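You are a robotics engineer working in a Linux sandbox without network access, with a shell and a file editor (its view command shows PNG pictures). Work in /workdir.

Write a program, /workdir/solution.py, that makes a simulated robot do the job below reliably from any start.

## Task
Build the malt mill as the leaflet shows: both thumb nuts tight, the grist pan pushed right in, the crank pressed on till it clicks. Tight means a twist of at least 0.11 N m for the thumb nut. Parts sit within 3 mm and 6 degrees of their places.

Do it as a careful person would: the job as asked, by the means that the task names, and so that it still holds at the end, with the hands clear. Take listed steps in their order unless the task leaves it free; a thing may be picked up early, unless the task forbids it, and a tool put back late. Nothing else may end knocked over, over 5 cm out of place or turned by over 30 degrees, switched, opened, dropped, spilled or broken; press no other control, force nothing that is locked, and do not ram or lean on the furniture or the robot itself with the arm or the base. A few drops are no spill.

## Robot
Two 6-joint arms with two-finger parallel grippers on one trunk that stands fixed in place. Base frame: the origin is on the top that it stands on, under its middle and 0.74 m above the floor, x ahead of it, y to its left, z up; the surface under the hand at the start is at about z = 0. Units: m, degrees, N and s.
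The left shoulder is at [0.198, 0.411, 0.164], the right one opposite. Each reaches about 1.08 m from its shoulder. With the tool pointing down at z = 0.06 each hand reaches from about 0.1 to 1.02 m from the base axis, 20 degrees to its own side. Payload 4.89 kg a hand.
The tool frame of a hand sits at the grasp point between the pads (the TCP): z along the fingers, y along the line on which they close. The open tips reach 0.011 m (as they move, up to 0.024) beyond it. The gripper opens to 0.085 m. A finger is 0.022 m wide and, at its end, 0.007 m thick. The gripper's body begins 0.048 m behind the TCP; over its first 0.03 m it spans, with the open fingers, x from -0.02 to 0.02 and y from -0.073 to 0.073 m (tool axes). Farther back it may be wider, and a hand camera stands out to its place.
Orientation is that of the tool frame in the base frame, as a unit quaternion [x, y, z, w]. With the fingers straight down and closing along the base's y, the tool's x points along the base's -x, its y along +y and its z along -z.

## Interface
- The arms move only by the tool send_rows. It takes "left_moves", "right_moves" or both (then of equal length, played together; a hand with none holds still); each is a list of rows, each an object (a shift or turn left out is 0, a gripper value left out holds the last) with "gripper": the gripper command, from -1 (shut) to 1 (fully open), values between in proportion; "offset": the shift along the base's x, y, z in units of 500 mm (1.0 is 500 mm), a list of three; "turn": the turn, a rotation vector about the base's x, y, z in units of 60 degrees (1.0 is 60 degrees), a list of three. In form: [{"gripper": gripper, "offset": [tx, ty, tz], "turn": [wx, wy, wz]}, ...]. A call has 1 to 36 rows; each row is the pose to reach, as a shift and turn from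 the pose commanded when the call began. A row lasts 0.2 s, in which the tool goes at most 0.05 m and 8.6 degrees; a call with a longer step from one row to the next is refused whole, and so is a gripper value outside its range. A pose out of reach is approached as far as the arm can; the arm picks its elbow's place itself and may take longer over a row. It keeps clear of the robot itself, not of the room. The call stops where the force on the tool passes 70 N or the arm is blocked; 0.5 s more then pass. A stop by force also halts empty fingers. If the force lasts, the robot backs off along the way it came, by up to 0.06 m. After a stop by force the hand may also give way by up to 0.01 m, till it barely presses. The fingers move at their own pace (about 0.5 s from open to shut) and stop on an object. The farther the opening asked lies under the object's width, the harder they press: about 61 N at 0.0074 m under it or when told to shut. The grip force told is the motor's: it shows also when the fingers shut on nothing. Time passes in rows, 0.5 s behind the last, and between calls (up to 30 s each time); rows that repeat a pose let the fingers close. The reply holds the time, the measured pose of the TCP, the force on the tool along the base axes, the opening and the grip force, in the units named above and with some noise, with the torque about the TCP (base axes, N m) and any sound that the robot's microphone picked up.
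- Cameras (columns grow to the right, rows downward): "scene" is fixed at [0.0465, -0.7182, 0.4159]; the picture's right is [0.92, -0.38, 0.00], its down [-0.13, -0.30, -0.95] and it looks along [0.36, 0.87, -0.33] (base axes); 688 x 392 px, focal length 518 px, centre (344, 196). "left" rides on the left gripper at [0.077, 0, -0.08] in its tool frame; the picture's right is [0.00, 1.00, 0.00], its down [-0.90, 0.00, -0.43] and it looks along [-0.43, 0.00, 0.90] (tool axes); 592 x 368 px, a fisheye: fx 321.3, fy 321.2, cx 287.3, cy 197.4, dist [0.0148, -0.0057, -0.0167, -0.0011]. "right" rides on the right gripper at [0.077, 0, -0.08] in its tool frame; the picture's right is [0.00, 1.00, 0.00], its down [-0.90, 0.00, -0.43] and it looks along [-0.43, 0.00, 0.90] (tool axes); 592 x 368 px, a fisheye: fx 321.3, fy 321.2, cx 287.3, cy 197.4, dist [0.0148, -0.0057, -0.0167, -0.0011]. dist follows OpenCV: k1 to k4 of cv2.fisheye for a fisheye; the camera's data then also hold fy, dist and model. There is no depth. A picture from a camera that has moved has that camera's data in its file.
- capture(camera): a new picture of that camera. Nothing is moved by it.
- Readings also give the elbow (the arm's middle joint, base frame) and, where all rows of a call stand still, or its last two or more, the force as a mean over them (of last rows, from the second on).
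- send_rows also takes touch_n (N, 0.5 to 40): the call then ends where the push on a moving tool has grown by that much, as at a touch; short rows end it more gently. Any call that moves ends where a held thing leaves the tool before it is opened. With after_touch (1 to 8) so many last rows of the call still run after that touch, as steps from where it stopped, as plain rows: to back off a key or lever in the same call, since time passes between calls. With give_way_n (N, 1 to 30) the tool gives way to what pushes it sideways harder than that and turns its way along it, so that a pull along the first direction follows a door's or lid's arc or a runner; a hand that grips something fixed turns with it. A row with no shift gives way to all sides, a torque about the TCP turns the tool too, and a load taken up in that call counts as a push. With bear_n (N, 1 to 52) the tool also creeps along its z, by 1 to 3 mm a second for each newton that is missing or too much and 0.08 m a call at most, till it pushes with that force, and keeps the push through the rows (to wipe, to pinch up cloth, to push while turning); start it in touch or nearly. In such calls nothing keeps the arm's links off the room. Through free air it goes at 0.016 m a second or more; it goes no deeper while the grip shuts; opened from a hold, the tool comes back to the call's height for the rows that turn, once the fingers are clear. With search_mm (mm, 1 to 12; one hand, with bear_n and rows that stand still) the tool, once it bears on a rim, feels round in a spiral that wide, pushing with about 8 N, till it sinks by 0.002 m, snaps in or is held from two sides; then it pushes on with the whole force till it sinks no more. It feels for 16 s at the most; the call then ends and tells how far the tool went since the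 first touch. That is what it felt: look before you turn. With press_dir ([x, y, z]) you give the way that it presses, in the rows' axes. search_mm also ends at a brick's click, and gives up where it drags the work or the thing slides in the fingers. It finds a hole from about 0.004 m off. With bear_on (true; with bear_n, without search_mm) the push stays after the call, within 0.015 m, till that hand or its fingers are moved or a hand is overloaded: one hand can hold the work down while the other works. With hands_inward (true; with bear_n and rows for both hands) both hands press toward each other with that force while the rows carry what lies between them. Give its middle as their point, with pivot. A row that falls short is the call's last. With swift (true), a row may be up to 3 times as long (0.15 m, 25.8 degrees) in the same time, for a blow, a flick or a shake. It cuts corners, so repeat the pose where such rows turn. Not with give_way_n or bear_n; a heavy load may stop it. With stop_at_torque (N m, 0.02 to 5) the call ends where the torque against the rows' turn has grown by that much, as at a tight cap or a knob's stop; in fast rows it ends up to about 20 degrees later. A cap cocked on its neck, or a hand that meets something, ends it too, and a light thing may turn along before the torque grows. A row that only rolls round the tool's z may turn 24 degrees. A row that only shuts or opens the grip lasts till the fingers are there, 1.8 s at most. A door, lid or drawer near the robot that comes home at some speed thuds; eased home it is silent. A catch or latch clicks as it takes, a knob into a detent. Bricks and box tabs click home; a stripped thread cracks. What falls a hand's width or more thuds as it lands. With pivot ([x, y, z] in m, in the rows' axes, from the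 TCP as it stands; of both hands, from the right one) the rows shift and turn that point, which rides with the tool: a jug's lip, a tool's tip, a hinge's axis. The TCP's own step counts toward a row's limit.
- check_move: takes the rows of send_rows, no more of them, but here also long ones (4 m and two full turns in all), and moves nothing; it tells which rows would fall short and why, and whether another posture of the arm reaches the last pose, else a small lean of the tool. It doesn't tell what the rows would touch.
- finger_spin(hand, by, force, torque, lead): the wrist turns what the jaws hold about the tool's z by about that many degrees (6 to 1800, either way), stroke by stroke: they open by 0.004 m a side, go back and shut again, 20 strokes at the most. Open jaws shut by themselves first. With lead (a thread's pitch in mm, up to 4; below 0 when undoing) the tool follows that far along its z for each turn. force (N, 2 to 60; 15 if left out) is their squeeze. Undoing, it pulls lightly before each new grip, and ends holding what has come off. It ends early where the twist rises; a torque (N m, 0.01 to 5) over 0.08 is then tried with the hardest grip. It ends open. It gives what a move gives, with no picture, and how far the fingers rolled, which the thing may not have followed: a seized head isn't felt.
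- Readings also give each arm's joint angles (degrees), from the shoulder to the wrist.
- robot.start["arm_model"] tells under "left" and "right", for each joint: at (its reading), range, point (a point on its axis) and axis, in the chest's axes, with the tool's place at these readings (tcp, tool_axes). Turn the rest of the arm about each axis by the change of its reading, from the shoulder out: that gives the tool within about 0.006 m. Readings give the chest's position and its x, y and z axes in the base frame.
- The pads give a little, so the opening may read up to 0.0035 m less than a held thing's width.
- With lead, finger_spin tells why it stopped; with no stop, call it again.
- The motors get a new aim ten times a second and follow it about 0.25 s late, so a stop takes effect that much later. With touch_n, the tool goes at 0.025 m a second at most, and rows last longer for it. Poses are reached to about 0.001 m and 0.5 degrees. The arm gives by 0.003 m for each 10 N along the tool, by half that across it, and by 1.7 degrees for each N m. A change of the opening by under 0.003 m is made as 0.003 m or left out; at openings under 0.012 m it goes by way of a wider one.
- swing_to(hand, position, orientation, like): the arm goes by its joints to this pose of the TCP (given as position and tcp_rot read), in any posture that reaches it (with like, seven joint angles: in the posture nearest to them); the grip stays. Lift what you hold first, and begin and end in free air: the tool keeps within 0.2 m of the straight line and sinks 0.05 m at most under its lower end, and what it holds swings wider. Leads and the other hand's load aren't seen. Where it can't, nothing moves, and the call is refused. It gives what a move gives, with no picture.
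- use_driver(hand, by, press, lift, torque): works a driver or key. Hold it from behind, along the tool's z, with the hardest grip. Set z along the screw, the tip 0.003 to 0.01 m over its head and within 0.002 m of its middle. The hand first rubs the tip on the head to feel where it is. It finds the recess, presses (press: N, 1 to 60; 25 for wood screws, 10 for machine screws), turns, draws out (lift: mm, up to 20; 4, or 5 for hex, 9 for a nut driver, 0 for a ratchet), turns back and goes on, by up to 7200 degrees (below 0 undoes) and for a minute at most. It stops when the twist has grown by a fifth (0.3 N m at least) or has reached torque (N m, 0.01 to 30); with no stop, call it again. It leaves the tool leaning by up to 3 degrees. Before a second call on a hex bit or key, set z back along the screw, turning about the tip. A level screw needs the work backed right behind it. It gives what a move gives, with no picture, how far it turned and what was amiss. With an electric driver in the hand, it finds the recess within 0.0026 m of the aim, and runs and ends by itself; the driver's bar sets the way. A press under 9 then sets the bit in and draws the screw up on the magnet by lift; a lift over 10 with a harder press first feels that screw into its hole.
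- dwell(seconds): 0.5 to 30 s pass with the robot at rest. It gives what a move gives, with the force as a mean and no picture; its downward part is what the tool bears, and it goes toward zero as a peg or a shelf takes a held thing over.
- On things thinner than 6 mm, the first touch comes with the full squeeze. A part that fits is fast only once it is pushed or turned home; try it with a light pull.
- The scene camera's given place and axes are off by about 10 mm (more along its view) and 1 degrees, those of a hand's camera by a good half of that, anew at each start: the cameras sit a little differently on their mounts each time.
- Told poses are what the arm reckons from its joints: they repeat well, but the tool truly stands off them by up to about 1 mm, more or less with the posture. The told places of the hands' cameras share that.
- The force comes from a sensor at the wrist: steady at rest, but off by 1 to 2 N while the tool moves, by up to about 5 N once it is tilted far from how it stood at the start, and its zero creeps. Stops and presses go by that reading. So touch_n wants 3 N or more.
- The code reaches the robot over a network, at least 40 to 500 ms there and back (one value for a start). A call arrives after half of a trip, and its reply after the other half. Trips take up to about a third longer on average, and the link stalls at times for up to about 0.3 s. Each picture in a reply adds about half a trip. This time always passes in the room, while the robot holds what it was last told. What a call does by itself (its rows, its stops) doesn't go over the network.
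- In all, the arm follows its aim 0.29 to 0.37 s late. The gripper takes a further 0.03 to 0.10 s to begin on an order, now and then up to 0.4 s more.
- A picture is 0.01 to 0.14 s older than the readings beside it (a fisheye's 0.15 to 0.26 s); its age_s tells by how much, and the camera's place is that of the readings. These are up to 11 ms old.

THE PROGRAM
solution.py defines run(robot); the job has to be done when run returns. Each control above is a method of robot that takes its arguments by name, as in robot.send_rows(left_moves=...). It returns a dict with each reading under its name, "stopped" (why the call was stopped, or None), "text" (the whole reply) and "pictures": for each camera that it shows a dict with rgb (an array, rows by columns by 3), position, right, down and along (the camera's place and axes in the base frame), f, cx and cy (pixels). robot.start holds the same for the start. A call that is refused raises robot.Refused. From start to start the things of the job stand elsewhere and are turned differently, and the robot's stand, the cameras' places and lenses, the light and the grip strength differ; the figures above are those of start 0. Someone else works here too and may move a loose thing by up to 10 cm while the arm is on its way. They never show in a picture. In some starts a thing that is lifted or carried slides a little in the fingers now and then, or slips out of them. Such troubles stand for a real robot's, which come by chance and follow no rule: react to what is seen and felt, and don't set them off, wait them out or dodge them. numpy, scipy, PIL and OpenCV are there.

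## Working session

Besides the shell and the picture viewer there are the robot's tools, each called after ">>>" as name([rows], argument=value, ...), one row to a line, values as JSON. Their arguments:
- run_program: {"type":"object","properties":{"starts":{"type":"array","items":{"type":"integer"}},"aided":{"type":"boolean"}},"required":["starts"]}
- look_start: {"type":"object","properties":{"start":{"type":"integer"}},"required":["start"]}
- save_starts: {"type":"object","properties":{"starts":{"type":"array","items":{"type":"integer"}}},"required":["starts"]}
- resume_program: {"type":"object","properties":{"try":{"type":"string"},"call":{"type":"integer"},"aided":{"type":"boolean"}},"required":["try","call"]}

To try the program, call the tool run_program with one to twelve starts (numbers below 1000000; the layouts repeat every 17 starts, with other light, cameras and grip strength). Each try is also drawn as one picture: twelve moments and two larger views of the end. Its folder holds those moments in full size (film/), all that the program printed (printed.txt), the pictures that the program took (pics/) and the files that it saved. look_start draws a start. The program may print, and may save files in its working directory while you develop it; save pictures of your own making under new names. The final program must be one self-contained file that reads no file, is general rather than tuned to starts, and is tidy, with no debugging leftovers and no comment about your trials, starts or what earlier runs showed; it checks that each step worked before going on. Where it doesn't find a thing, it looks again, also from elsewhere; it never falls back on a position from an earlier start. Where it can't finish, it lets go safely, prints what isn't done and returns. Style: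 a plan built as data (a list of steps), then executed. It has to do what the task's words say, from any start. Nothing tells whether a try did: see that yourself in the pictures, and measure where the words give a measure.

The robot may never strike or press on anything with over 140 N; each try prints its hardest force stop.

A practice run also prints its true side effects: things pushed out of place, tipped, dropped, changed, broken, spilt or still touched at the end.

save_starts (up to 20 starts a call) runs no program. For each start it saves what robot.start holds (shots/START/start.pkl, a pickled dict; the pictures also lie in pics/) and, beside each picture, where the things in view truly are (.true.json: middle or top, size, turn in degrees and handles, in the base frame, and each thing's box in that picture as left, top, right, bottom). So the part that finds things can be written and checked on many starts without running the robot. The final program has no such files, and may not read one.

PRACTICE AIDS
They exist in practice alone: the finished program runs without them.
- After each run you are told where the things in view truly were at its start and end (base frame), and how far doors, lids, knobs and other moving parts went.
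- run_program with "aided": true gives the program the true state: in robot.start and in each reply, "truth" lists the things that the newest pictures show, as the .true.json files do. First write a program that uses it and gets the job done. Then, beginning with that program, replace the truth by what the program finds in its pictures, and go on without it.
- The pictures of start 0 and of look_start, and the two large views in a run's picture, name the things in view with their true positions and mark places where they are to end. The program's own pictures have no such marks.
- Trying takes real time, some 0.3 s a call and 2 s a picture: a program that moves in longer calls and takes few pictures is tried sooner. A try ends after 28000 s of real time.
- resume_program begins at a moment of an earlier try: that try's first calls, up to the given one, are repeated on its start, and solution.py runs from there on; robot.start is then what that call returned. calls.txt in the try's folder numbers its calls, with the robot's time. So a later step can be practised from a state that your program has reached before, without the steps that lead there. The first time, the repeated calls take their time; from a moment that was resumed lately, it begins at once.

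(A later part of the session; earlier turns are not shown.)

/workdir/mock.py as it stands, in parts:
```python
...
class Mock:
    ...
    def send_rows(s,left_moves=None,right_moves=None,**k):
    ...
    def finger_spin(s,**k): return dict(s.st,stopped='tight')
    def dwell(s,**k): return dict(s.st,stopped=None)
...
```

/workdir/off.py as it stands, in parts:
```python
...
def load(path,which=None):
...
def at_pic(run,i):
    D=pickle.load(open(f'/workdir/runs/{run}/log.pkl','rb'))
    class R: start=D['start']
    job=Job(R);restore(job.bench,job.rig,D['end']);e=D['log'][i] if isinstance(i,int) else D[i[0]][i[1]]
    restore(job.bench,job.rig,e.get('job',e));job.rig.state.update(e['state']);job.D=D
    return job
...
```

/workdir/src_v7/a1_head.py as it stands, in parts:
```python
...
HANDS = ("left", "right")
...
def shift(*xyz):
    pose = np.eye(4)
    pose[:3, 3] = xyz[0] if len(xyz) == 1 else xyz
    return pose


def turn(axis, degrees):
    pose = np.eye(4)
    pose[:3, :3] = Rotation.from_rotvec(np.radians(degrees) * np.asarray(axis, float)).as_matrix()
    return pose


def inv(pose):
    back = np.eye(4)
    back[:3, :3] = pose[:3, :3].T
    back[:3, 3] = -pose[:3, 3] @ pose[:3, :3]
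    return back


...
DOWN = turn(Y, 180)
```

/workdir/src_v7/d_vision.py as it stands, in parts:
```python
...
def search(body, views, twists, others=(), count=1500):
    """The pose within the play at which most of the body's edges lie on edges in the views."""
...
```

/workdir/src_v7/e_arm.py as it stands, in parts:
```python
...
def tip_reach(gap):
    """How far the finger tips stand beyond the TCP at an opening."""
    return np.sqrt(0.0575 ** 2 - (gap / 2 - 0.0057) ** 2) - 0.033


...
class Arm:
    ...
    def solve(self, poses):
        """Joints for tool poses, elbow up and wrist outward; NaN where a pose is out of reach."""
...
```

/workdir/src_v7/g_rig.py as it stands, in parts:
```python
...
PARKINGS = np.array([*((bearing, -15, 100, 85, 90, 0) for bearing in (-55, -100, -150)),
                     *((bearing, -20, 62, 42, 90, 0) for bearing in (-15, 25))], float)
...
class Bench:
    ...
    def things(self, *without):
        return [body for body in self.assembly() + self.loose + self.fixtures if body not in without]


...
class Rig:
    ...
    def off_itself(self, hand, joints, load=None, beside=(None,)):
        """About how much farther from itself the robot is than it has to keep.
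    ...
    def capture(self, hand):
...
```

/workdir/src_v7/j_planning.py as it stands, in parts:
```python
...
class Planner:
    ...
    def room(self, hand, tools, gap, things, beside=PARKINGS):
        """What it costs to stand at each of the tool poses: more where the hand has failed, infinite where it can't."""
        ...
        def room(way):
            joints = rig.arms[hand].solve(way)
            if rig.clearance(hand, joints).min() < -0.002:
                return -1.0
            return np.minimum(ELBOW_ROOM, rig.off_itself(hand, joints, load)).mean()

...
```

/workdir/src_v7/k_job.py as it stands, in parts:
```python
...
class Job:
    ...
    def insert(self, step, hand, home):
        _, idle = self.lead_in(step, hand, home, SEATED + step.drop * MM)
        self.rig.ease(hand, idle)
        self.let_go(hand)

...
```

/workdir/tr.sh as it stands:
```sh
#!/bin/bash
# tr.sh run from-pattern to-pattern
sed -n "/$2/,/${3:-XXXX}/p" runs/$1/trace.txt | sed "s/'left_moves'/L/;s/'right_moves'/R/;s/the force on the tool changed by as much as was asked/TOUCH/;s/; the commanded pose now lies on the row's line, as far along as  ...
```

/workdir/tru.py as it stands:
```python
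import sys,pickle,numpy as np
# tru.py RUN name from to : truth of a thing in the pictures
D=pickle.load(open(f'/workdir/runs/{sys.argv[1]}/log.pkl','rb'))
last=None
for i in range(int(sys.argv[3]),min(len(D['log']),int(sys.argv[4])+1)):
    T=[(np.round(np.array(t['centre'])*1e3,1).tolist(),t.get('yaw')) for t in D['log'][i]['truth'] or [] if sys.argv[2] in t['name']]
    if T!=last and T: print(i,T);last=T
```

View /workdir/runs/022_start4/film.png

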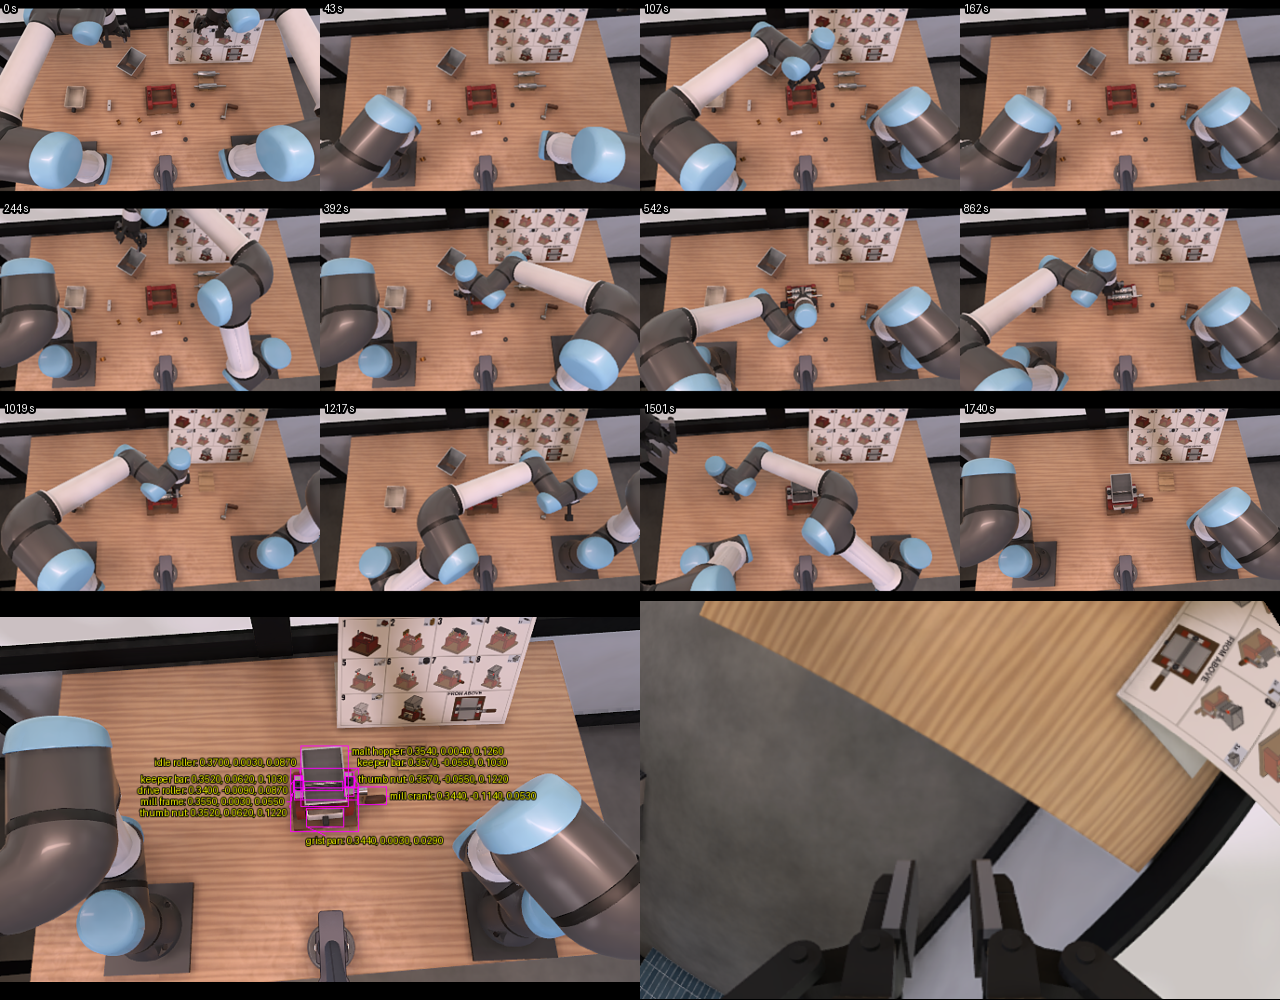

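```bash
cd /workdir && ./tr.sh 020_start3 "== grist pan right in" XXXX 150 | tail -28; python3 tru.py 020_start3 pan 175 200;python3 tru.py 020_start3 frame 175 200; sed -n 1,28p src/c_parts.py; sed -n 46,60p src/c_parts.py
```

```text
570 capture right [193]
571 t1723.5  {R: 23} [76.7,-97.7,174.0] F[-1.1,-0.7,-0.2] gap20.2 g0.1
572 capture right [194]
   # inspected pan [137.67,-87.83,14.67,0.37,-0.07,-65.6] moved [0.0,0.107] [0.534] 0.9810000061988831
   # transfer pan right grist pan right in 5.254 tilt 30.371 30.0
573 t1727.5  {R: 12} [42.5,-130.9,137.1] F[0.5,0.7,-1.1] gap31.3 g0.1
574 capture right [195]
575 t1730.0  {R: 4,touch_n: 9} [42.3,-131.3,100.9] F[-0.1,-0.5,-1.4] gap31.3 g0.1
576 capture right [196]
   # seen [-0.64,0.4,-0.0,0.0,0.0,0.28] 0.427 0.9909999966621399
577 t1733.2  {R: 9,touch_n: 7} [65.0,-119.7,58.2] F[-0.1,-0.6,-1.3] gap31.3 g0.0
578 t1734.4  {R: 1} [65.0,-119.7,58.3] F[0.1,-0.1,-1.2] gap16.6 g39.6
579 capture right [197]
   # held [1.56,0.34,-0.2,0.19,-0.04,-0.4] 0.541 gap 16.6 15.535
580 capture right [198]
   # load [1.06,0.51,-2.72,-0.36,0.67,-0.17] 0.541 0.591 
   # frame [0.04,0.28,-0.17,0.0,0.0,-0.29] 0.433
581 t1736.1  {R: 1} [65.4,-118.7,61.0] F[0.8,-0.2,-1.7] gap16.6 g39.7
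582 t1742.0  {R: 26,touch_n: 4} [118.1,-94.3,61.3] F[-0.8,-0.2,-2.2] gap15.8 g39.4 {row 26 (right): "TOUCH"}
   # off [-0.26,-1.28,2.82]
583 t1743.4  {R: 3,touch_n: 3} [118.2,-94.4,58.3] F[0.6,0.2,-1.3] gap15.8 g39.5 {row 3 (right): "TOUCH"}
584 t1744.5  {R: 1} [118.2,-94.4,58.3] F[0.7,0.5,-1.0] gap20.2 g0.0
585 t1746.5  {R: 6} [102.4,-101.0,89.1] F[0.9,-0.2,-1.3] gap20.2 g0.2
586 capture right [199]
   # frame [-0.01,-0.08,0.22,0.0,0.0,0.45] 0.453
   # seated pan 1 [-0.27,-0.19,-0.06,0.08,-0.04,-0.2] [0.88,-0.87,-0.55,-0.46,-0.24,-1.93] [0.305,0.413]
   # checked  
587 t1754.0  {R: 31} [387.7,-655.1,366.5] F[-0.8,-1.5,0.4] gap20.2 g0.1
175 [([405.0, 446.0, 18.0], 18.0)]
180 [([75.0, -116.0, 129.0], -66.0)]
181 [([377.0, 241.0, 128.0], -45.0)]
182 [([378.0, 240.0, 43.0], -45.0)]
183 [([380.0, 242.0, 18.0], -45.0)]
187 [([379.0, 242.0, 18.0], -45.0)]
188 [([75.0, -117.0, 63.0], -66.0)]
189 [([77.0, -114.0, 44.0], -66.0)]
190 [([127.0, -93.0, 36.0], -66.0)]
197 [([127.0, -92.0, 36.0], -66.0)]
199 [([180.0, -67.0, 36.0], -67.0)]
175 [([191.0, -65.0, 63.0], -66.0)]


# ---------------------------------------------------------------- the mill's parts

def frame_shape():
    cheek = [box((46.8, 68), (-48.4, 48.4), (17.5, 79)), box((46.8, 49.4), (-48.4, 48.4), (79, 86.1)),
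             box((65.5, 68), (-48.4, 48.4), (79, 86.1)), box((49.4, 65.5), (-5.1, 5.1), (79, 89.2)),
             *mirrored([box((49.4, 65.5), (25.1, 48.4), (79, 89.2))], 1),
             lathe(2, [(89.2, 2.8), (126.7, 2.8), (128.4, 2)], (57.4, 0), 16)]
    rail = [box((-46.8, 46.8), (30.2, 42.7), (71.1, 82.3)), box((-46.8, 46.8), (37.1, 42.7), (82.3, 88.8))]
    base = [box((-77.5, 77.5), (-72.6, 72.6), (2.4, 17.5)), box((-46.4, 46.4), (54.8, 64), (17.5, 36.4))]
    return Shape(base + mirrored(cheek, 0) + mirrored(rail, 1), step=3.5)


def bearing_shape():
    prong = prism(0, [(5.35, 11.5), (9.7, 11.5), (9.7, 33), (7.6, 33), (5.35, 28.4)], (-7.7, 7.7))
    return Shape([box((-7.7, 7.7), (-9.7, 9.7), (0, 11.5))] + mirrored([prong], 1), step=1.5)


def roller_shape(*more):
    return Shape([lathe(0, [(-43.7, 14.6), (43.7, 14.6)]), lathe(0, [(-48.2, 6.8), (48.2, 6.8)], sides=16),
                  lathe(0, [(-66.8, 4), (66.8, 4)], sides=16), *more], step=2.5)


def bar_shape():
    return Shape([box((-7.8, 7.8), (-27, 27), (10.8, 20.1))] + mirrored([box((-7.8, 7.8), (10.5, 19.7), (0, 10.8))], 1),
                 [(circle(2, 20.1, 3.65, sides=12), Z), (circle(2, 10.8, 3.65, sides=12), -Z)], step=2.0)

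def pan_shape():
    wall = (1.5, 40.9)
    corner = prism(2, [(43.5, 48), (41.1, 48), (38, 50.8), (38, 53.2), (42, 51.8)], wall)
    return Shape([box((-41.1, 41.1), (-50.8, 50.8), (0, 2)), box((-7.5, 7.5), (-75.6, -53.2), (15.8, 31.8))]
                 + mirrored([box((41.1, 43.5), (-48, 48), wall)], 0)
                 + mirrored([box((-38, 38), (50.8, 53.2), wall)], 1) + mirrored([corner], 0, 1), step=4.0)


def leaflet_shape():
    return Shape([prism(0, [(0, 0), (157, 273), (159, 272), (2, 0)], (-215, 215))], step=6.0)


def mast_shape():
    return Shape([lathe(2, [(-15, 54), (85, 54)], sides=12), box((-105, 74), (-31, 31), (85, 108)),
                  np.vstack([circle(2, 100, 28, (-5, 0), 8), circle(2, 1200, 34, (-215, 0), 8)])], step=50)
```

```bash
cd /workdir && cat > t2.py <<'EOF'
import sys,pickle,numpy as np
for r in sys.argv[1:]:
    D=pickle.load(open(f'/workdir/runs/{r}/log.pkl','rb'));out={'left':[],'right':[]};last={}
    for e in D['log']:
        for h,p in e['job']['held'].items():
            if p and not last.get(h):
                k,T,s=p;Ti=np.linalg.inv(T);ax=np.abs(Ti[:3,1]).argmax();tcp=Ti[:3,3]/s*1e3
                if k in('bearing','keeper bar','pan','thumb nut') and abs(tcp[ax])<5 or 'roller' in k:
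                    off=T[1,3]*1e3 if k in('thumb nut',) or 'roller' in k else -tcp[ax]*np.sign(Ti[ax,1])
                    out[h].append(f'{k.split()[-1][:3]}{off:+.1f}')
            last[h]=p
    for h in out: print(r,h[0],*out[h])
EOF
python3 t2.py 020_start0 020_start3 020_start7 022_start1 022_start4 022_start9 022_start14
```

```text
020_start0 l bea-0.4 bea+0.2 rol+0.0 rol-0.0 bar-0.2 bar+0.5 pan+0.4
020_start0 r bea-0.4 bea-0.0 nut-0.1 nut+0.1 pan-0.4
020_start3 l bea-0.1 rol+0.0 nut-0.1 nut+0.1 nut+0.0 nut-0.1
020_start3 r bea-0.0 bea+0.1 bea-0.0 rol+0.1 bar+0.0 bar+0.0 pan-0.6 pan+0.3 pan-0.9
020_start7 l bea+0.1 bea+0.0 bea-0.1 rol+0.2 nut-0.1 nut+0.4 nut-0.1 pan+0.1 pan+0.0
020_start7 r bea-0.2 bea-0.1 bea-0.4 rol-0.5 bar-0.3 bar-0.4
022_start1 l bea-0.0 bea-0.3 rol-0.4 rol-0.1 bar-0.4 nut-0.1 pan-0.5 pan-0.7
022_start1 r bea-0.3 bea-0.2 bar-0.2 nut+0.1 pan-0.3 pan-0.3 pan-0.0
022_start4 l rol+0.3 rol+0.1 bar+0.1 nut+0.1 nut+0.3
022_start4 r bea+0.0 bea-0.3 bea-0.3 bea-0.2 bar-0.1 pan+0.4 pan+0.1 pan-0.0 pan-0.4 pan+0.1
022_start9 l bea+0.2 bea-0.4 rol+0.0 rol+0.1 nut+0.0 nut+0.0 nut+0.0 nut-0.1 nut+0.0 nut-0.2 nut+0.0 nut+0.1 nut+0.1
022_start9 r bea+0.2 bea+0.4 bar+0.2 bar+0.0 nut+0.2 nut-0.2 nut+0.1 nut+0.1 nut-0.0 nut-0.1 nut-0.1
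022_start14 l bea-0.1 rol+0.0 bar+0.5 bar-0.1 nut-0.3 nut+0.1 nut+0.0
022_start14 r bea+0.6 bea+0.2 bea+0.5 rol+0.4 bar+0.2 nut+0.2
```

```bash
cd /workdir
cat > solution.py <<'EOF'
def run(robot):
    def fr(tag):
        r=robot.capture(camera='left');print(tag,[(t['name'],t['centre'],t['yaw']) for t in r['truth'] if t['name'] in('mill frame','thumb nut')])
    def spin(**k):
        r=robot.finger_spin(hand='left',lead=1.0,**k);print(k,r['t'],r['stopped'],r.get('fingers rolled'),r.get('strokes'),r['left_ft_torque'],r['left_finger_gap'],r['left_joint angles'][-1],r.get('heard'));fr('  ');return r
    fr('start');print(robot.start['t'],robot.start['left_joint angles'][-1])
    spin(by=360,force=15,torque=0.05)
    r=spin(by=90,force=15,torque=0.16)
    print(r['text'][:300])
    spin(by=90,force=15,torque=0.16)
EOF
```

```text
(no output)
```

>>> resume_program(try="022_start9", call=327, aided=true)

```text
start 9: the program ran to its end; ended at 1063 s after 7 calls; force stops 0; side effects: none; picture: runs/023_start9/film.png
truly, at the start (base frame, m): mill frame middle [0.263, -0.158, 0.063], turned -86.0 degrees; bronze bearing middle [0.07, 0.049, 0.015], turned -74.0 degrees; bronze bearing middle [0.3, -0.014, 0.015], turned -126.0 degrees; bronze bearing middle [0.244, 0.068, 0.015], turned -121.0 degrees; bronze bearing middle [0.188, 0.018, 0.015], turned -125.0 degrees; drive roller middle [0.285, -0.397, 0.019], turned 11.0 degrees; idle roller middle [0.349, -0.37, 0.019], turned -169.0 degrees; keeper bar middle [0.362, 0.284, 0.009], turned 21.0 degrees; keeper bar middle [0.169, 0.196, 0.009], turned -132.0 degrees; malt hopper middle [0.41, -0.013, 0.05], turned -175.0 degrees; grist pan middle [0.366, 0.152, 0.019], turned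 -139.0 degrees; thumb nut middle [0.163, -0.346, 0.007], turned -22.0 degrees; thumb nut middle [0.151, -0.301, 0.007], turned 172.0 degrees; mill crank middle [0.165, -0.503, 0.009], turned -25.0 degrees; leaflet middle [0.528, -0.414, 0.138], turned -84.0 degrees; roller cradle middle [0.316, -0.377, 0.004], turned -79.0 degrees
truly, at the end (base frame, m): mill frame middle [0.264, -0.157, 0.063], turned -100.0 degrees; bronze bearing middle [0.259, -0.098, 0.094], turned -100.0 degrees; bronze bearing middle [0.289, -0.103, 0.094], turned -100.0 degrees; drive roller middle [0.247, -0.169, 0.094], turned -10.0 degrees; idle roller middle [0.279, -0.161, 0.094], turned -10.0 degrees; keeper bar middle [0.274, -0.101, 0.11], turned -100.0 degrees; keeper bar middle [0.253, -0.214, 0.11], turned 80.0 degrees; malt hopper middle [0.41, -0.013, 0.05], turned -175.0 degrees; grist pan middle [0.366, 0.152, 0.019], turned -139.0 degrees; thumb nut middle [0.163, -0.346, 0.007], turned -22.0 degrees; thumb nut middle [0.274, -0.1, 0.129], turned -142.0 degrees; mill crank middle [0.165, -0.503, 0.009], turned -25.0 degrees; roller cradle middle [0.315, -0.377, 0.004], turned -79.0 degrees; leaflet middle [0.528, -0.414, 0.138], turned -84.0 degrees
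start [('mill frame', [0.264, -0.157, 0.063], -100.0), ('thumb nut', [0.163, -0.346, 0.007], -22.0), ('thumb nut', [0.274, -0.1, 0.13], 150.0)]
1004.5 -136.2
{'by': 360, 'force': 15, 'torque': 0.05} 1039.0 the twist at the wrist rose to the torque asked for 263.0 4 [0.01, -0.04, -0.01] 0.0296 7.2 None
   [('mill frame', [0.264, -0.157, 0.063], -100.0), ('thumb nut', [0.163, -0.346, 0.007], -22.0), ('thumb nut', [0.274, -0.1, 0.129], -128.0)]
{'by': 90, 'force': 15, 'torque': 0.16} 1050.9 the twist at the wrist rose to the torque asked for 1.0 2 [-0.03, 0.04, 0.0] 0.0316 -5.1 None
   [('mill frame', [0.264, -0.157, 0.063], -100.0), ('thumb nut', [0.163, -0.346, 0.007], -22.0), ('thumb nut', [0.274, -0.1, 0.129], -142.0)]
t: 1050.9
left_position: [0.2744, -0.1002, 0.1508]
left_tcp_rot: [0.491, 0.871, -0.006, 0.005]
left_contact_force: [0.3, 0.2, -1.0]
left_mean force: [0.44, 0.17, -0.97]
left_ft_torque: [-0.03, 0.04, 0.0]
left_finger_gap: 0.0316
left_gripper_force: 0.1
left_joint angles: [53.7, 13.3, 0.0, 105.0, 119.
{'by': 90, 'force': 15, 'torque': 0.16} 1063.1 the twist at the wrist rose to the torque asked for 1.0 2 [-0.02, 0.02, 0.0] 0.0316 -7.7 None
   [('mill frame', [0.264, -0.157, 0.063], -100.0), ('thumb nut', [0.163, -0.346, 0.007], -22.0), ('thumb nut', [0.274, -0.1, 0.129], -142.0)]
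```

```bash
cd /workdir && cat runs/02[02]*/trace.txt | grep -o "'heard': '[^']*'" | sort | uniq -c; cat > solution.py <<'EOF'
def run(robot):
    def fr(tag):
        r=robot.capture(camera='left');print(tag,[(t['name'][-5:],t['yaw']) for t in r['truth'] if t['name'] in('mill frame','thumb nut') and t['centre'][2]>.03])
    def spin(**k):
        r=robot.finger_spin(hand='left',lead=1.0,**k);print(k,r['t'],r['stopped'],r.get('fingers rolled'),r.get('strokes'),r['left_ft_torque'],r['left_finger_gap'],r['left_joint angles'][-1],r.get('heard'));fr('  ');return r
    def show(r): print(r['t'],r['stopped'],r['left_ft_torque'],r['left_contact_force'],r['left_finger_gap'],r['left_gripper_force'],r['left_joint angles'][-1],r.get('heard'),end=' ');fr('')
    spin(by=360,force=5,torque=0.04)
    show(robot.send_rows(left_moves=[{'gripper':-1}]))
    for k in range(9):
        r=robot.send_rows(left_moves=[{'turn':[0,0,-2/60]}]*2);show(r)
        if abs(r['left_ft_torque'][2])>.7: break
EOF
```

```text
      5 'heard': 'snap'
      5 'heard': 'thud'
```

>>> resume_program(try="022_start9", call=327, aided=true)

```text
start 9: the program ran to its end; ended at 1054 s after 22 calls; force stops 0; side effects: mm nut1 is still touched; picture: runs/024_start9/film.png
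truly, at the start (base frame, m): mill frame middle [0.263, -0.158, 0.063], turned -86.0 degrees; bronze bearing middle [0.07, 0.049, 0.015], turned -74.0 degrees; bronze bearing middle [0.3, -0.014, 0.015], turned -126.0 degrees; bronze bearing middle [0.244, 0.068, 0.015], turned -121.0 degrees; bronze bearing middle [0.188, 0.018, 0.015], turned -125.0 degrees; drive roller middle [0.285, -0.397, 0.019], turned 11.0 degrees; idle roller middle [0.349, -0.37, 0.019], turned -169.0 degrees; keeper bar middle [0.362, 0.284, 0.009], turned 21.0 degrees; keeper bar middle [0.169, 0.196, 0.009], turned -132.0 degrees; malt hopper middle [0.41, -0.013, 0.05], turned -175.0 degrees; grist pan middle [0.366, 0.152, 0.019], turned -139.0 degrees; thumb nut middle [0.163, -0.346, 0.007], turned -22.0 degrees; thumb nut middle [0.151, -0.301, 0.007], turned 172.0 degrees; mill crank middle [0.165, -0.503, 0.009], turned -25.0 degrees; leaflet middle [0.528, -0.414, 0.138], turned -84.0 degrees; roller cradle middle [0.316, -0.377, 0.004], turned -79.0 degrees
truly, at the end (base frame, m): mill frame middle [0.264, -0.157, 0.063], turned -100.0 degrees; bronze bearing middle [0.259, -0.098, 0.094], turned -100.0 degrees; bronze bearing middle [0.289, -0.103, 0.094], turned -100.0 degrees; drive roller middle [0.247, -0.169, 0.094], turned -10.0 degrees; idle roller middle [0.279, -0.161, 0.094], turned -10.0 degrees; keeper bar middle [0.274, -0.101, 0.11], turned -100.0 degrees; keeper bar middle [0.253, -0.214, 0.11], turned 80.0 degrees; malt hopper middle [0.41, -0.013, 0.05], turned -175.0 degrees; grist pan middle [0.366, 0.152, 0.019], turned -139.0 degrees; thumb nut middle [0.163, -0.346, 0.007], turned -22.0 degrees; thumb nut middle [0.274, -0.1, 0.129], turned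 -143.0 degrees; mill crank middle [0.165, -0.503, 0.009], turned -25.0 degrees; roller cradle middle [0.315, -0.377, 0.004], turned -79.0 degrees; leaflet middle [0.528, -0.414, 0.138], turned -84.0 degrees
{'by': 360, 'force': 5, 'torque': 0.04} 1038.7 the twist at the wrist rose to the torque asked for 263.0 4 [0.04, -0.01, -0.02] 0.0296 9.4 None
   [('frame', -100.0), ('b nut', -126.0)]
1040.2 None [0.01, 0.04, -0.02] [0.3, 0.3, -0.3] 0.0212 78.7 9.4 None  [('frame', -100.0), ('b nut', -126.0)]
1041.7 None [0.02, 0.01, 0.08] [0.1, -0.2, -1.0] 0.0212 78.7 7.4 None  [('frame', -100.0), ('b nut', -128.0)]
1043.1 None [-0.02, 0.0, 0.09] [0.0, 0.2, -0.9] 0.0212 78.7 5.6 None  [('frame', -100.0), ('b nut', -130.0)]
1044.6 None [-0.03, 0.07, 0.1] [0.5, 0.3, -0.4] 0.0212 78.4 3.7 None  [('frame', -100.0), ('b nut', -132.0)]
1046.1 None [0.01, -0.01, 0.13] [-0.1, -0.1, -0.7] 0.0212 78.7 1.6 None  [('frame', -100.0), ('b nut', -134.0)]
1047.5 None [0.0, 0.06, 0.14] [0.4, 0.0, -0.8] 0.0212 78.7 -0.2 None  [('frame', -100.0), ('b nut', -135.0)]
1049.0 None [-0.02, 0.01, 0.16] [0.1, 0.1, -1.0] 0.0212 78.3 -2.2 None  [('frame', -100.0), ('b nut', -137.0)]
1050.5 None [-0.01, 0.05, 0.15] [0.3, -0.1, -1.1] 0.0212 78.7 -4.2 None  [('frame', -100.0), ('b nut', -139.0)]
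1051.9 None [-0.01, 0.0, 0.16] [0.0, -0.1, -0.6] 0.0212 78.4 -6.1 None  [('frame', -100.0), ('b nut', -141.0)]
1053.4 None [0.02, -0.04, 0.16] [-0.4, -0.2, -0.6] 0.0212 78.1 -8.2 None  [('frame', -100.0), ('b nut', -143.0)]
```

```bash
cd /workdir && cat > solution.py <<'EOF'
def run(robot):
    def fr(tag):
        r=robot.capture(camera='left');print(tag,[(t['name'][-5:],t['centre'],t['yaw']) for t in r['truth'] if t['name'] in('mill frame','thumb nut') and t['centre'][2]>.03])
    def spin(**k):
        r=robot.finger_spin(hand='left',lead=1.0,**k);print(k,r['t'],r['stopped'],r.get('fingers rolled'),r.get('strokes'),r['left_ft_torque'],r['left_finger_gap'],r['left_joint angles'][-1],r.get('heard'));fr('  ');return r
    spin(by=360,force=15,torque=0.16)
EOF
python3 tru.py 022_start9 frame 100 112; python3 tru.py 022_start2 frame 95 108;  python3 tru.py 022_start14 frame 120 140
```

```text
100 [([264.0, -158.0, 63.0], -100.0)]
110 [([251.0, -153.0, 63.0], -113.0)]
95 [([492.0, 113.0, 64.0], 178.0)]
105 [([494.0, 125.0, 64.0], 165.0)]
120 [([353.0, 152.0, 61.0], 97.0)]
130 [([343.0, 152.0, 61.0], 86.0)]
```

>>> resume_program(try="022_start9", call=327, aided=true)

```text
start 9: the program ran to its end; ended at 1039 s after 2 calls; force stops 0; side effects: none; picture: runs/025_start9/film.png
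truly, at the start (base frame, m): mill frame middle [0.263, -0.158, 0.063], turned -86.0 degrees; bronze bearing middle [0.07, 0.049, 0.015], turned -74.0 degrees; bronze bearing middle [0.3, -0.014, 0.015], turned -126.0 degrees; bronze bearing middle [0.244, 0.068, 0.015], turned -121.0 degrees; bronze bearing middle [0.188, 0.018, 0.015], turned -125.0 degrees; drive roller middle [0.285, -0.397, 0.019], turned 11.0 degrees; idle roller middle [0.349, -0.37, 0.019], turned -169.0 degrees; keeper bar middle [0.362, 0.284, 0.009], turned 21.0 degrees; keeper bar middle [0.169, 0.196, 0.009], turned -132.0 degrees; malt hopper middle [0.41, -0.013, 0.05], turned -175.0 degrees; grist pan middle [0.366, 0.152, 0.019], turned -139.0 degrees; thumb nut middle [0.163, -0.346, 0.007], turned -22.0 degrees; thumb nut middle [0.151, -0.301, 0.007], turned 172.0 degrees; mill crank middle [0.165, -0.503, 0.009], turned -25.0 degrees; leaflet middle [0.528, -0.414, 0.138], turned -84.0 degrees; roller cradle middle [0.316, -0.377, 0.004], turned -79.0 degrees
truly, at the end (base frame, m): mill frame middle [0.257, -0.155, 0.063], turned -107.0 degrees; bronze bearing middle [0.26, -0.096, 0.094], turned -107.0 degrees; bronze bearing middle [0.289, -0.105, 0.094], turned -107.0 degrees; drive roller middle [0.238, -0.165, 0.094], turned -18.0 degrees; idle roller middle [0.272, -0.161, 0.094], turned -18.0 degrees; keeper bar middle [0.275, -0.101, 0.11], turned -107.0 degrees; keeper bar middle [0.24, -0.21, 0.11], turned 73.0 degrees; malt hopper middle [0.41, -0.013, 0.05], turned -175.0 degrees; grist pan middle [0.366, 0.152, 0.019], turned -139.0 degrees; thumb nut middle [0.163, -0.346, 0.007], turned -22.0 degrees; thumb nut middle [0.275, -0.101, 0.129], turned -146.0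 degrees; mill crank middle [0.165, -0.503, 0.009], turned -25.0 degrees; roller cradle middle [0.315, -0.377, 0.004], turned -79.0 degrees; leaflet middle [0.528, -0.414, 0.138], turned -84.0 degrees
{'by': 360, 'force': 15, 'torque': 0.16} 1038.3 the twist at the wrist rose to the torque asked for 284.0 4 [-0.03, -0.04, -0.01] 0.0296 -12.1 None
   [('frame', [0.257, -0.155, 0.063], -107.0), ('b nut', [0.275, -0.101, 0.129], -146.0)]
```

```bash
cd /workdir && ./tr.sh 022_start4 "== grist pan right in" XXXX 150 | tail -16; python3 - <<'EOF'
import glob,re
import numpy as np
for f in sorted(glob.glob('/workdir/runs/02[02]*/trace.txt')):
    L=open(f).read().split('\n');out=[];kind=''
    for i,l in enumerate(L):
        if '# transfer' in l: kind=l.split()[2][:3]
        if "'touch_n': 25" in l:
            F=lambda s:np.array(eval(re.search(r'F(\[.*?\])',s).group(1)))
            calls=[x for x in L[i-6:i] if ' F[' in x]
            out.append(f'{kind}{(F(calls[-1])-F(calls[-2]))[2]:.0f}/{(F(l)-F(calls[-2]))[2]:.0f}')
    print(f.split('/')[-2],*out[:17])
EOF
cat > solution.py <<'EOF'
import numpy as np
def run(robot):
    def show(r):
        t=robot.capture(camera='right')['truth']
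        print(r['stopped'],r['right_position'],r['right_contact_force'],[(t['name'][-5:],t['centre'],t['yaw'],t['tilt']) for t in t if t['name'] in('mill frame','grist pan')])
    show(robot.dwell(seconds=.5));d=[float(np.sin(np.radians(88))),float(np.cos(np.radians(88))),0]
    for f in(4,6,8,10):
        show(robot.send_rows(right_moves=[{}]*5,bear_n=f,press_dir=d))
EOF
```

```text
531 capture right [176]
   # load [0.01,-0.02,-0.15,-0.01,0.07,0.03] 0.605 0.61 
   # frame [0.09,0.88,-0.83,0.0,0.0,0.29] 0.472
532 t1717.4  {R: 1} [218.5,-3.7,55.7] F[0.7,0.8,0.0] gap16.1 g74.6
533 t1723.5  {R: 26,touch_n: 4} [277.0,-0.8,56.7] F[-0.1,0.6,0.3] gap15.5 g74.9 {row 26 (right): "TOUCH"}
   # off [0.18,-0.69,3.24]
534 t1724.8  {R: 3,touch_n: 3} [277.0,-0.7,56.5] F[0.6,0.7,1.1] gap15.5 g74.9 {row 3 (right): "TOUCH"}
535 t1726.2  {R: 1} [277.0,-0.7,56.4] F[0.8,0.7,0.9] gap19.5 g0.0
536 t1728.3  {R: 6} [259.7,-1.6,86.7] F[0.7,0.6,0.4] gap19.5 g0.1
537 capture right [177]
   # frame [0.26,-0.46,-0.0,0.0,0.0,-0.29] 0.421
   # seated pan 1 [0.04,-0.08,-0.01,0.22,0.11,0.12] [0.68,-0.34,-2.7,-2.45,-0.47,-0.12] [0.319,0.394]
   # checked  
   # == standing clear cp21 call 537 real 1520
538 t1737.5  {R: 36} [496.7,-657.4,363.3] F[0.3,0.5,0.6] gap19.5 g0.1
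539 t1739.6  {R: 6} [387.6,-654.2,366.3] F[0.2,0.4,0.2] gap19.5 g0.0
020_start0 bea0/-1 bea0/-2 bea1/-1 bea1/-2 idl-0/-5 dri0/-4 kee0/-1 kee0/-1 thu0/-1 thu-0/-1 cra1/-1 hop0/-2 pan1/-2
020_start14 bea1/-0 bea1/-1 bea0/-1 bea1/-1 idl0/-6 dri1/-5 kee1/-0 kee-0/-0 thu0/-0 thu-0/-1 cra-0/-2 cra1/-2 cra1/-1 cra-0/-1 cra0/-1 cra1/-1 cra-0/-1
020_start3 bea0/-1 bea1/-1 bea0/-0 bea0/-1 idl0/-6 dri-0/-7 kee1/-1 kee1/-2 thu1/-1 thu0/-0 thu0/-0 thu0/0 cra-1/-2 hop-0/-4 pan-1/-2 pan0/-2
020_start5 bea0/-2 bea0/0 bea-0/-1 bea-0/-1 bea1/-1 bea1/-1 bea0/-2 bea0/-2 bea1/-1 bea0/-1 bea0/-1 bea0/-1 bea0/-1 bea0/-1 bea1/-1 bea1/-1 bea1/-2
020_start7 bea0/-1 bea0/-2 bea-0/-1 bea1/-1 bea-0/-1 bea0/-1 idl0/-4 dri0/-4 kee-0/-1 kee0/-0 thu0/-0 thu0/-1 thu1/-1 cra0/-0 cra0/-1 hop-0/-4 pan4/-2
020_start9 bea1/-1 bea0/-2 bea-0/-1 bea1/-1 idl1/-6 dri1/-6 kee1/-0 kee-0/-2 thu1/-1 thu1/-0 thu0/-2
022_start1 bea-0/-2 bea0/-2 bea-0/-1 bea1/-1 idl-0/-7 dri-0/-7 kee-0/-1 kee0/-1 thu1/-2 thu0/-1 cra0/-2 hop1/-4 pan0/-1
022_start14 bea0/-1 bea0/-1 bea-0/-1 bea0/-1 idl1/-6 dri0/-6 kee1/-0 kee1/-1 kee0/-1 thu1/-0 thu0/-1 thu1/-20 thu1/-19
022_start2 bea2/-1 bea0/-2 bea-0/-1 bea0/-2 idl0/-4 dri0/-4 kee-0/-1 kee0/-1 thu0/-1 thu0/-1 thu1/-1 thu0/-1 thu0/-1 thu-0/-21
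022_start4 bea0/-1 bea0/-1 bea0/-1 bea0/-1 idl0/-5 dri0/-5 kee-0/-2 kee0/-1 kee0/-1 thu0/-1 thu0/-1 cra0/-1 hop-0/-2 pan1/-1 pan1/-1 pan0/-1 pan-0/-1
022_start5 bea-0/-2 bea0/-2 bea0/-1 bea0/-2 kee1/-0 bea0/-1
022_start9 bea0/-1 bea0/-2 bea0/-1 bea0/-2 idl0/-5 dri1/-7 kee0/-0 kee0/-1 thu0/-1 thu0/-1 thu0/-0 thu0/-1 thu0/-1 thu0/-2 thu0/-0 thu1/-1 thu0/-1
```

>>> resume_program(try="022_start4", call=534, aided=true)

```text
start 4: the program ran to its end; ended at 1737 s after 10 calls; force stops 0; side effects: mm pan is still touched; picture: runs/026_start4/film.png
truly, at the start (base frame, m): mill frame middle [0.356, 0.003, 0.055], turned -88.0 degrees; bronze bearing middle [0.251, 0.116, 0.007], turned 123.0 degrees; bronze bearing middle [0.246, 0.218, 0.007], turned 114.0 degrees; bronze bearing middle [0.233, -0.079, 0.007], turned -13.0 degrees; drive roller middle [0.414, -0.246, 0.011], turned -1.0 degrees; idle roller middle [0.484, -0.234, 0.011], turned 179.0 degrees; keeper bar middle [0.188, 0.035, 0.001], turned -171.0 degrees; keeper bar middle [0.333, 0.266, 0.001], turned -91.0 degrees; malt hopper middle [0.531, 0.145, 0.042], turned -125.0 degrees; grist pan middle [0.368, 0.436, 0.011], turned -94.0 degrees; thumb nut middle [0.151, -0.103, -0.001], turned 25.0 degrees; thumb nut middle [0.321, -0.15, -0.001], turned -18.0 degrees; mill crank middle [0.276, -0.33, 0.001], turned -16.0 degrees; leaflet middle [0.656, -0.267, 0.132], turned -91.0 degrees; roller cradle middle [0.449, -0.234, -0.004], turned -91.0 degrees
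truly, at the end (base frame, m): mill frame middle [0.355, 0.003, 0.055], turned -88.0 degrees; bronze bearing middle [0.342, -0.056, 0.087], turned -87.0 degrees; bronze bearing middle [0.337, 0.061, 0.087], turned 92.0 degrees; bronze bearing middle [0.367, 0.062, 0.087], turned 93.0 degrees; bronze bearing middle [0.372, -0.055, 0.087], turned -88.0 degrees; drive roller middle [0.34, -0.009, 0.087], turned -178.0 degrees; idle roller middle [0.37, 0.003, 0.087], turned 2.0 degrees; keeper bar middle [0.357, -0.055, 0.103], turned 93.0 degrees; keeper bar middle [0.352, 0.062, 0.103], turned -88.0 degrees; malt hopper middle [0.354, 0.004, 0.126], turned -88.0 degrees; grist pan middle [0.344, 0.003, 0.029], turned -88.0 degrees; thumb nut middle [0.352, 0.062, 0.122], turned -54.0 degrees; thumb nut middle [0.357, -0.055, 0.122], turned -36.0 degrees; mill crank middle [0.344, -0.114, 0.053], turned -179.0 degrees; roller cradle middle [0.449, -0.233, -0.004], turned -91.0 degrees
None [0.277, -0.0008, 0.0565] [0.9, 0.6, 1.0] [('frame', [0.355, 0.003, 0.055], -88.0, 0), ('t pan', [0.344, 0.003, 0.029], -87.0, 0)]
None [0.2772, -0.0006, 0.0567] [-2.7, 1.0, 1.2] [('frame', [0.355, 0.003, 0.055], -88.0, 0), ('t pan', [0.344, 0.003, 0.029], -87.0, 0)]
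None [0.2772, -0.0001, 0.057] [-8.7, 1.1, 2.2] [('frame', [0.355, 0.003, 0.055], -88.0, 0), ('t pan', [0.344, 0.003, 0.029], -88.0, 0)]
None [0.2772, -0.0001, 0.0571] [-8.6, 0.9, 1.9] [('frame', [0.355, 0.003, 0.055], -88.0, 0), ('t pan', [0.344, 0.003, 0.029], -88.0, 0)]
None [0.2772, -0.0002, 0.057] [-8.8, 0.9, 1.9] [('frame', [0.355, 0.003, 0.055], -88.0, 0), ('t pan', [0.344, 0.003, 0.029], -88.0, 0)]
```

```bash
cd /workdir && sed -n '/^class Body/,$p' src/b_shape.py; grep -n "def footprint" -A12 src/*.py | cut -d: -f3- | head -30; sed -n '/^def tip_reach/,/^class Arm/p' src/e_arm.py
```

```text
class Body:
    """A shape at a pose and a scale, and a margin to be kept from it."""
    shape: Shape
    pose: np.ndarray
    scale: float = 1.0
    kind: str = ""
    margin: float = 0.0

    def at(self, pose):
        return replace(self, pose=pose)

    def local(self, points):
        return apply(inv(self.pose), points) / self.scale

    def world(self, points):
        return apply(self.pose, np.asarray(points, float) * self.scale)

    @property
    def middle(self):
        return self.world(self.shape.middle)

    @property
    def radius(self):
        return self.shape.radius * self.scale

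    def clearance(self, centres, radii):
        """How far each of the spheres stays off the body; 0.05 stands for anything more."""
        gaps, radii = np.full(radii.shape, 0.05), radii + self.margin
        near = np.linalg.norm(centres - self.middle, axis=-1) - radii < self.radius + 0.05
        if near.any():
            gaps[near] = np.minimum(0.05, self.shape.distance(self.local(centres[near])) * self.scale - radii[near])
        return gaps

    @property
    def edge_points(self):
        return self.world(self.shape.points[::max(1, len(self.shape.points) // 90)])

    def grazes(self, poses, others, margin):
        """Whether the body comes within the margin of one of the others at one of the poses."""
        moves = poses @ inv(self.pose)
        swept = np.vstack([apply(move, self.edge_points) for move in moves])
        for other in others:
            gap = other.clearance(swept, np.zeros(len(swept))).min()
            if margin < gap < 0.05:
                met = np.vstack([apply(inv(move), other.edge_points) for move in moves])
                gap = self.clearance(met, np.zeros(len(met))).min()
            if gap <= margin:
                return True
        return False

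    def hides(self, points, eye, margin):
        sight = unit(points - eye)
        off = np.linalg.norm(np.cross(self.middle - eye, sight), axis=1)
        hidden = off < self.radius + margin
        if hidden.any():
            hidden[hidden] = self.shape.hides(self.local(points[hidden]), self.local(eye), margin)
        return hidden
def footprint(body):
src/h_finding.py-34-    """The body's outline on the table, in millimetres."""
2] / MM).astype(np.float32))
src/h_finding.py-36-
src/h_finding.py-37-

src/h_finding.py-39-    """Whether two bodies claim the same part of the table."""
src/h_finding.py-40-    small, large = sorted((footprint(a), footprint(b)), key=cv2.contourArea)

src/h_finding.py-42-    return np.mean([cv2.pointPolygonTest(large, spot.tolist(), False) > 0 for spot in spots]) > 0.6
src/h_finding.py-43-
src/h_finding.py-44-

def tip_reach(gap):
    """How far the finger tips stand beyond the TCP at an opening."""
    return np.sqrt(0.0575 ** 2 - (gap / 2 - 0.0057) ** 2) - 0.033


def beads(a, b, radius, count):
    return np.c_[np.linspace(a, b, count), np.full(count, radius)]


def hand_spheres(gap):
    """Spheres (x, y, z, radius) that fill the gripper and its camera, in the tool frame."""
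    y, tip = gap / 2, tip_reach(gap)
    knuckle = np.array([0.055 + 0.08 * gap, -0.064 - 0.27 * gap])
    side = [beads((x, y + 0.0038, tip - 0.003), (x, y + 0.0038, tip - 0.034), 0.0038, 6) for x in (-0.0078, 0, 0.0078)]
    for x in (-1, 1):
        side += [beads((0.004 * x, y + 0.009, tip - 0.030), (0.004 * x, y + 0.024, tip - 0.051), 0.008, 3),
                 beads((0.012 * x, y + 0.008, tip - 0.045), (0.012 * x, 0.014, -0.075), 0.008, 4),
                 beads((0.004 * x, y + 0.026, tip - 0.053), (0.004 * x, *knuckle), 0.009, 4)]
    side = np.vstack(side)
    return np.vstack([side, side * [1, -1, 1, 1], beads((0, -0.025, -0.090), (0, 0.025, -0.090), 0.026, 3),
                      beads((0, 0, -0.112), (0, 0, -0.145), 0.042, 2),
                      beads((0.082, -0.005, -0.090), (0.082, 0.005, -0.090), 0.021, 2),
                      beads((0.070, 0, -0.110), (0.045, 0, -0.125), 0.016, 2),
                      beads((-0.043, 0, -0.085), (-0.043, 0, -0.105), 0.020, 2)])


# The spheres that the robot allows for its hand, whatever the opening, when it keeps clear of itself.
BULK = np.vstack([*(beads((0, side * 0.033, 0.003), (0, side * 0.05, -0.038), 0.02, 3) for side in (-1, 1)),
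                  beads((0, -0.048, -0.078), (0, 0.048, -0.078), 0.028, 3), beads((0, 0, -0.112), (0, 0, -0.145), 0.045, 2),
                  beads((0.082, 0, -0.09), (-0.045, 0, -0.1), 0.028, 4)])


class Arm:
```

```bash
cd /workdir && cat > t3.py <<'EOF'
import sys; sys.path.insert(0,'/workdir')
from off import *
import off
j=at_pic('022_start5',('check',12));rig=j.rig;P=j.planner
part=min(j.bench.loose,key=lambda b:np.linalg.norm(b.middle-[.11,.346,0]));print(part.middle,rig.arms['left'].base)
off.MOST_TILT=85
for hand in HANDS:
  res=[]
  for lean in range(-80,81,10):
    T=np.array([shift(part.middle+[0,0,0])@turn(Z,yaw)@shift(s,0,0)@DOWN@turn(Y,lean)@shift(0,0,-tip_reach(.03)) for yaw in range(0,360,15) for s in(-.008,0,.008)])
    c=P.room(hand,T,.045,j.bench.things(part));q=rig.arms[hand].solve(T);ok=~np.isnan(q).any(1)
    s=rig.off_itself(hand,q[ok],beside=PARKINGS) if ok.any() else [-1]
    res.append(f'{lean}:{c.min():.1f}/{np.max(s)*1e3:.0f}')
  print(hand,*res)
EOF
python3 t3.py
```

```text
[ 0.11217215  0.34546966 -0.00105714] [0.0599 0.4202 0.164 ]
left -80:inf/-1000 -70:inf/-22 -60:inf/4 -50:inf/17 -40:inf/13 -30:inf/-3 -20:inf/-1000 -10:inf/-1000 0:inf/-1000 10:inf/-1000 20:inf/-1000 30:inf/-37 40:inf/2 50:inf/17 60:inf/20 70:inf/22 80:inf/25
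right -80:inf/25 -70:inf/22 -60:inf/20 -50:inf/17 -40:inf/13 -30:inf/10 -20:inf/-3 -10:inf/-22 0:inf/-36 10:inf/-36 20:inf/-26 30:inf/-14 40:inf/8 50:inf/17 60:inf/20 70:inf/22 80:inf/25
```

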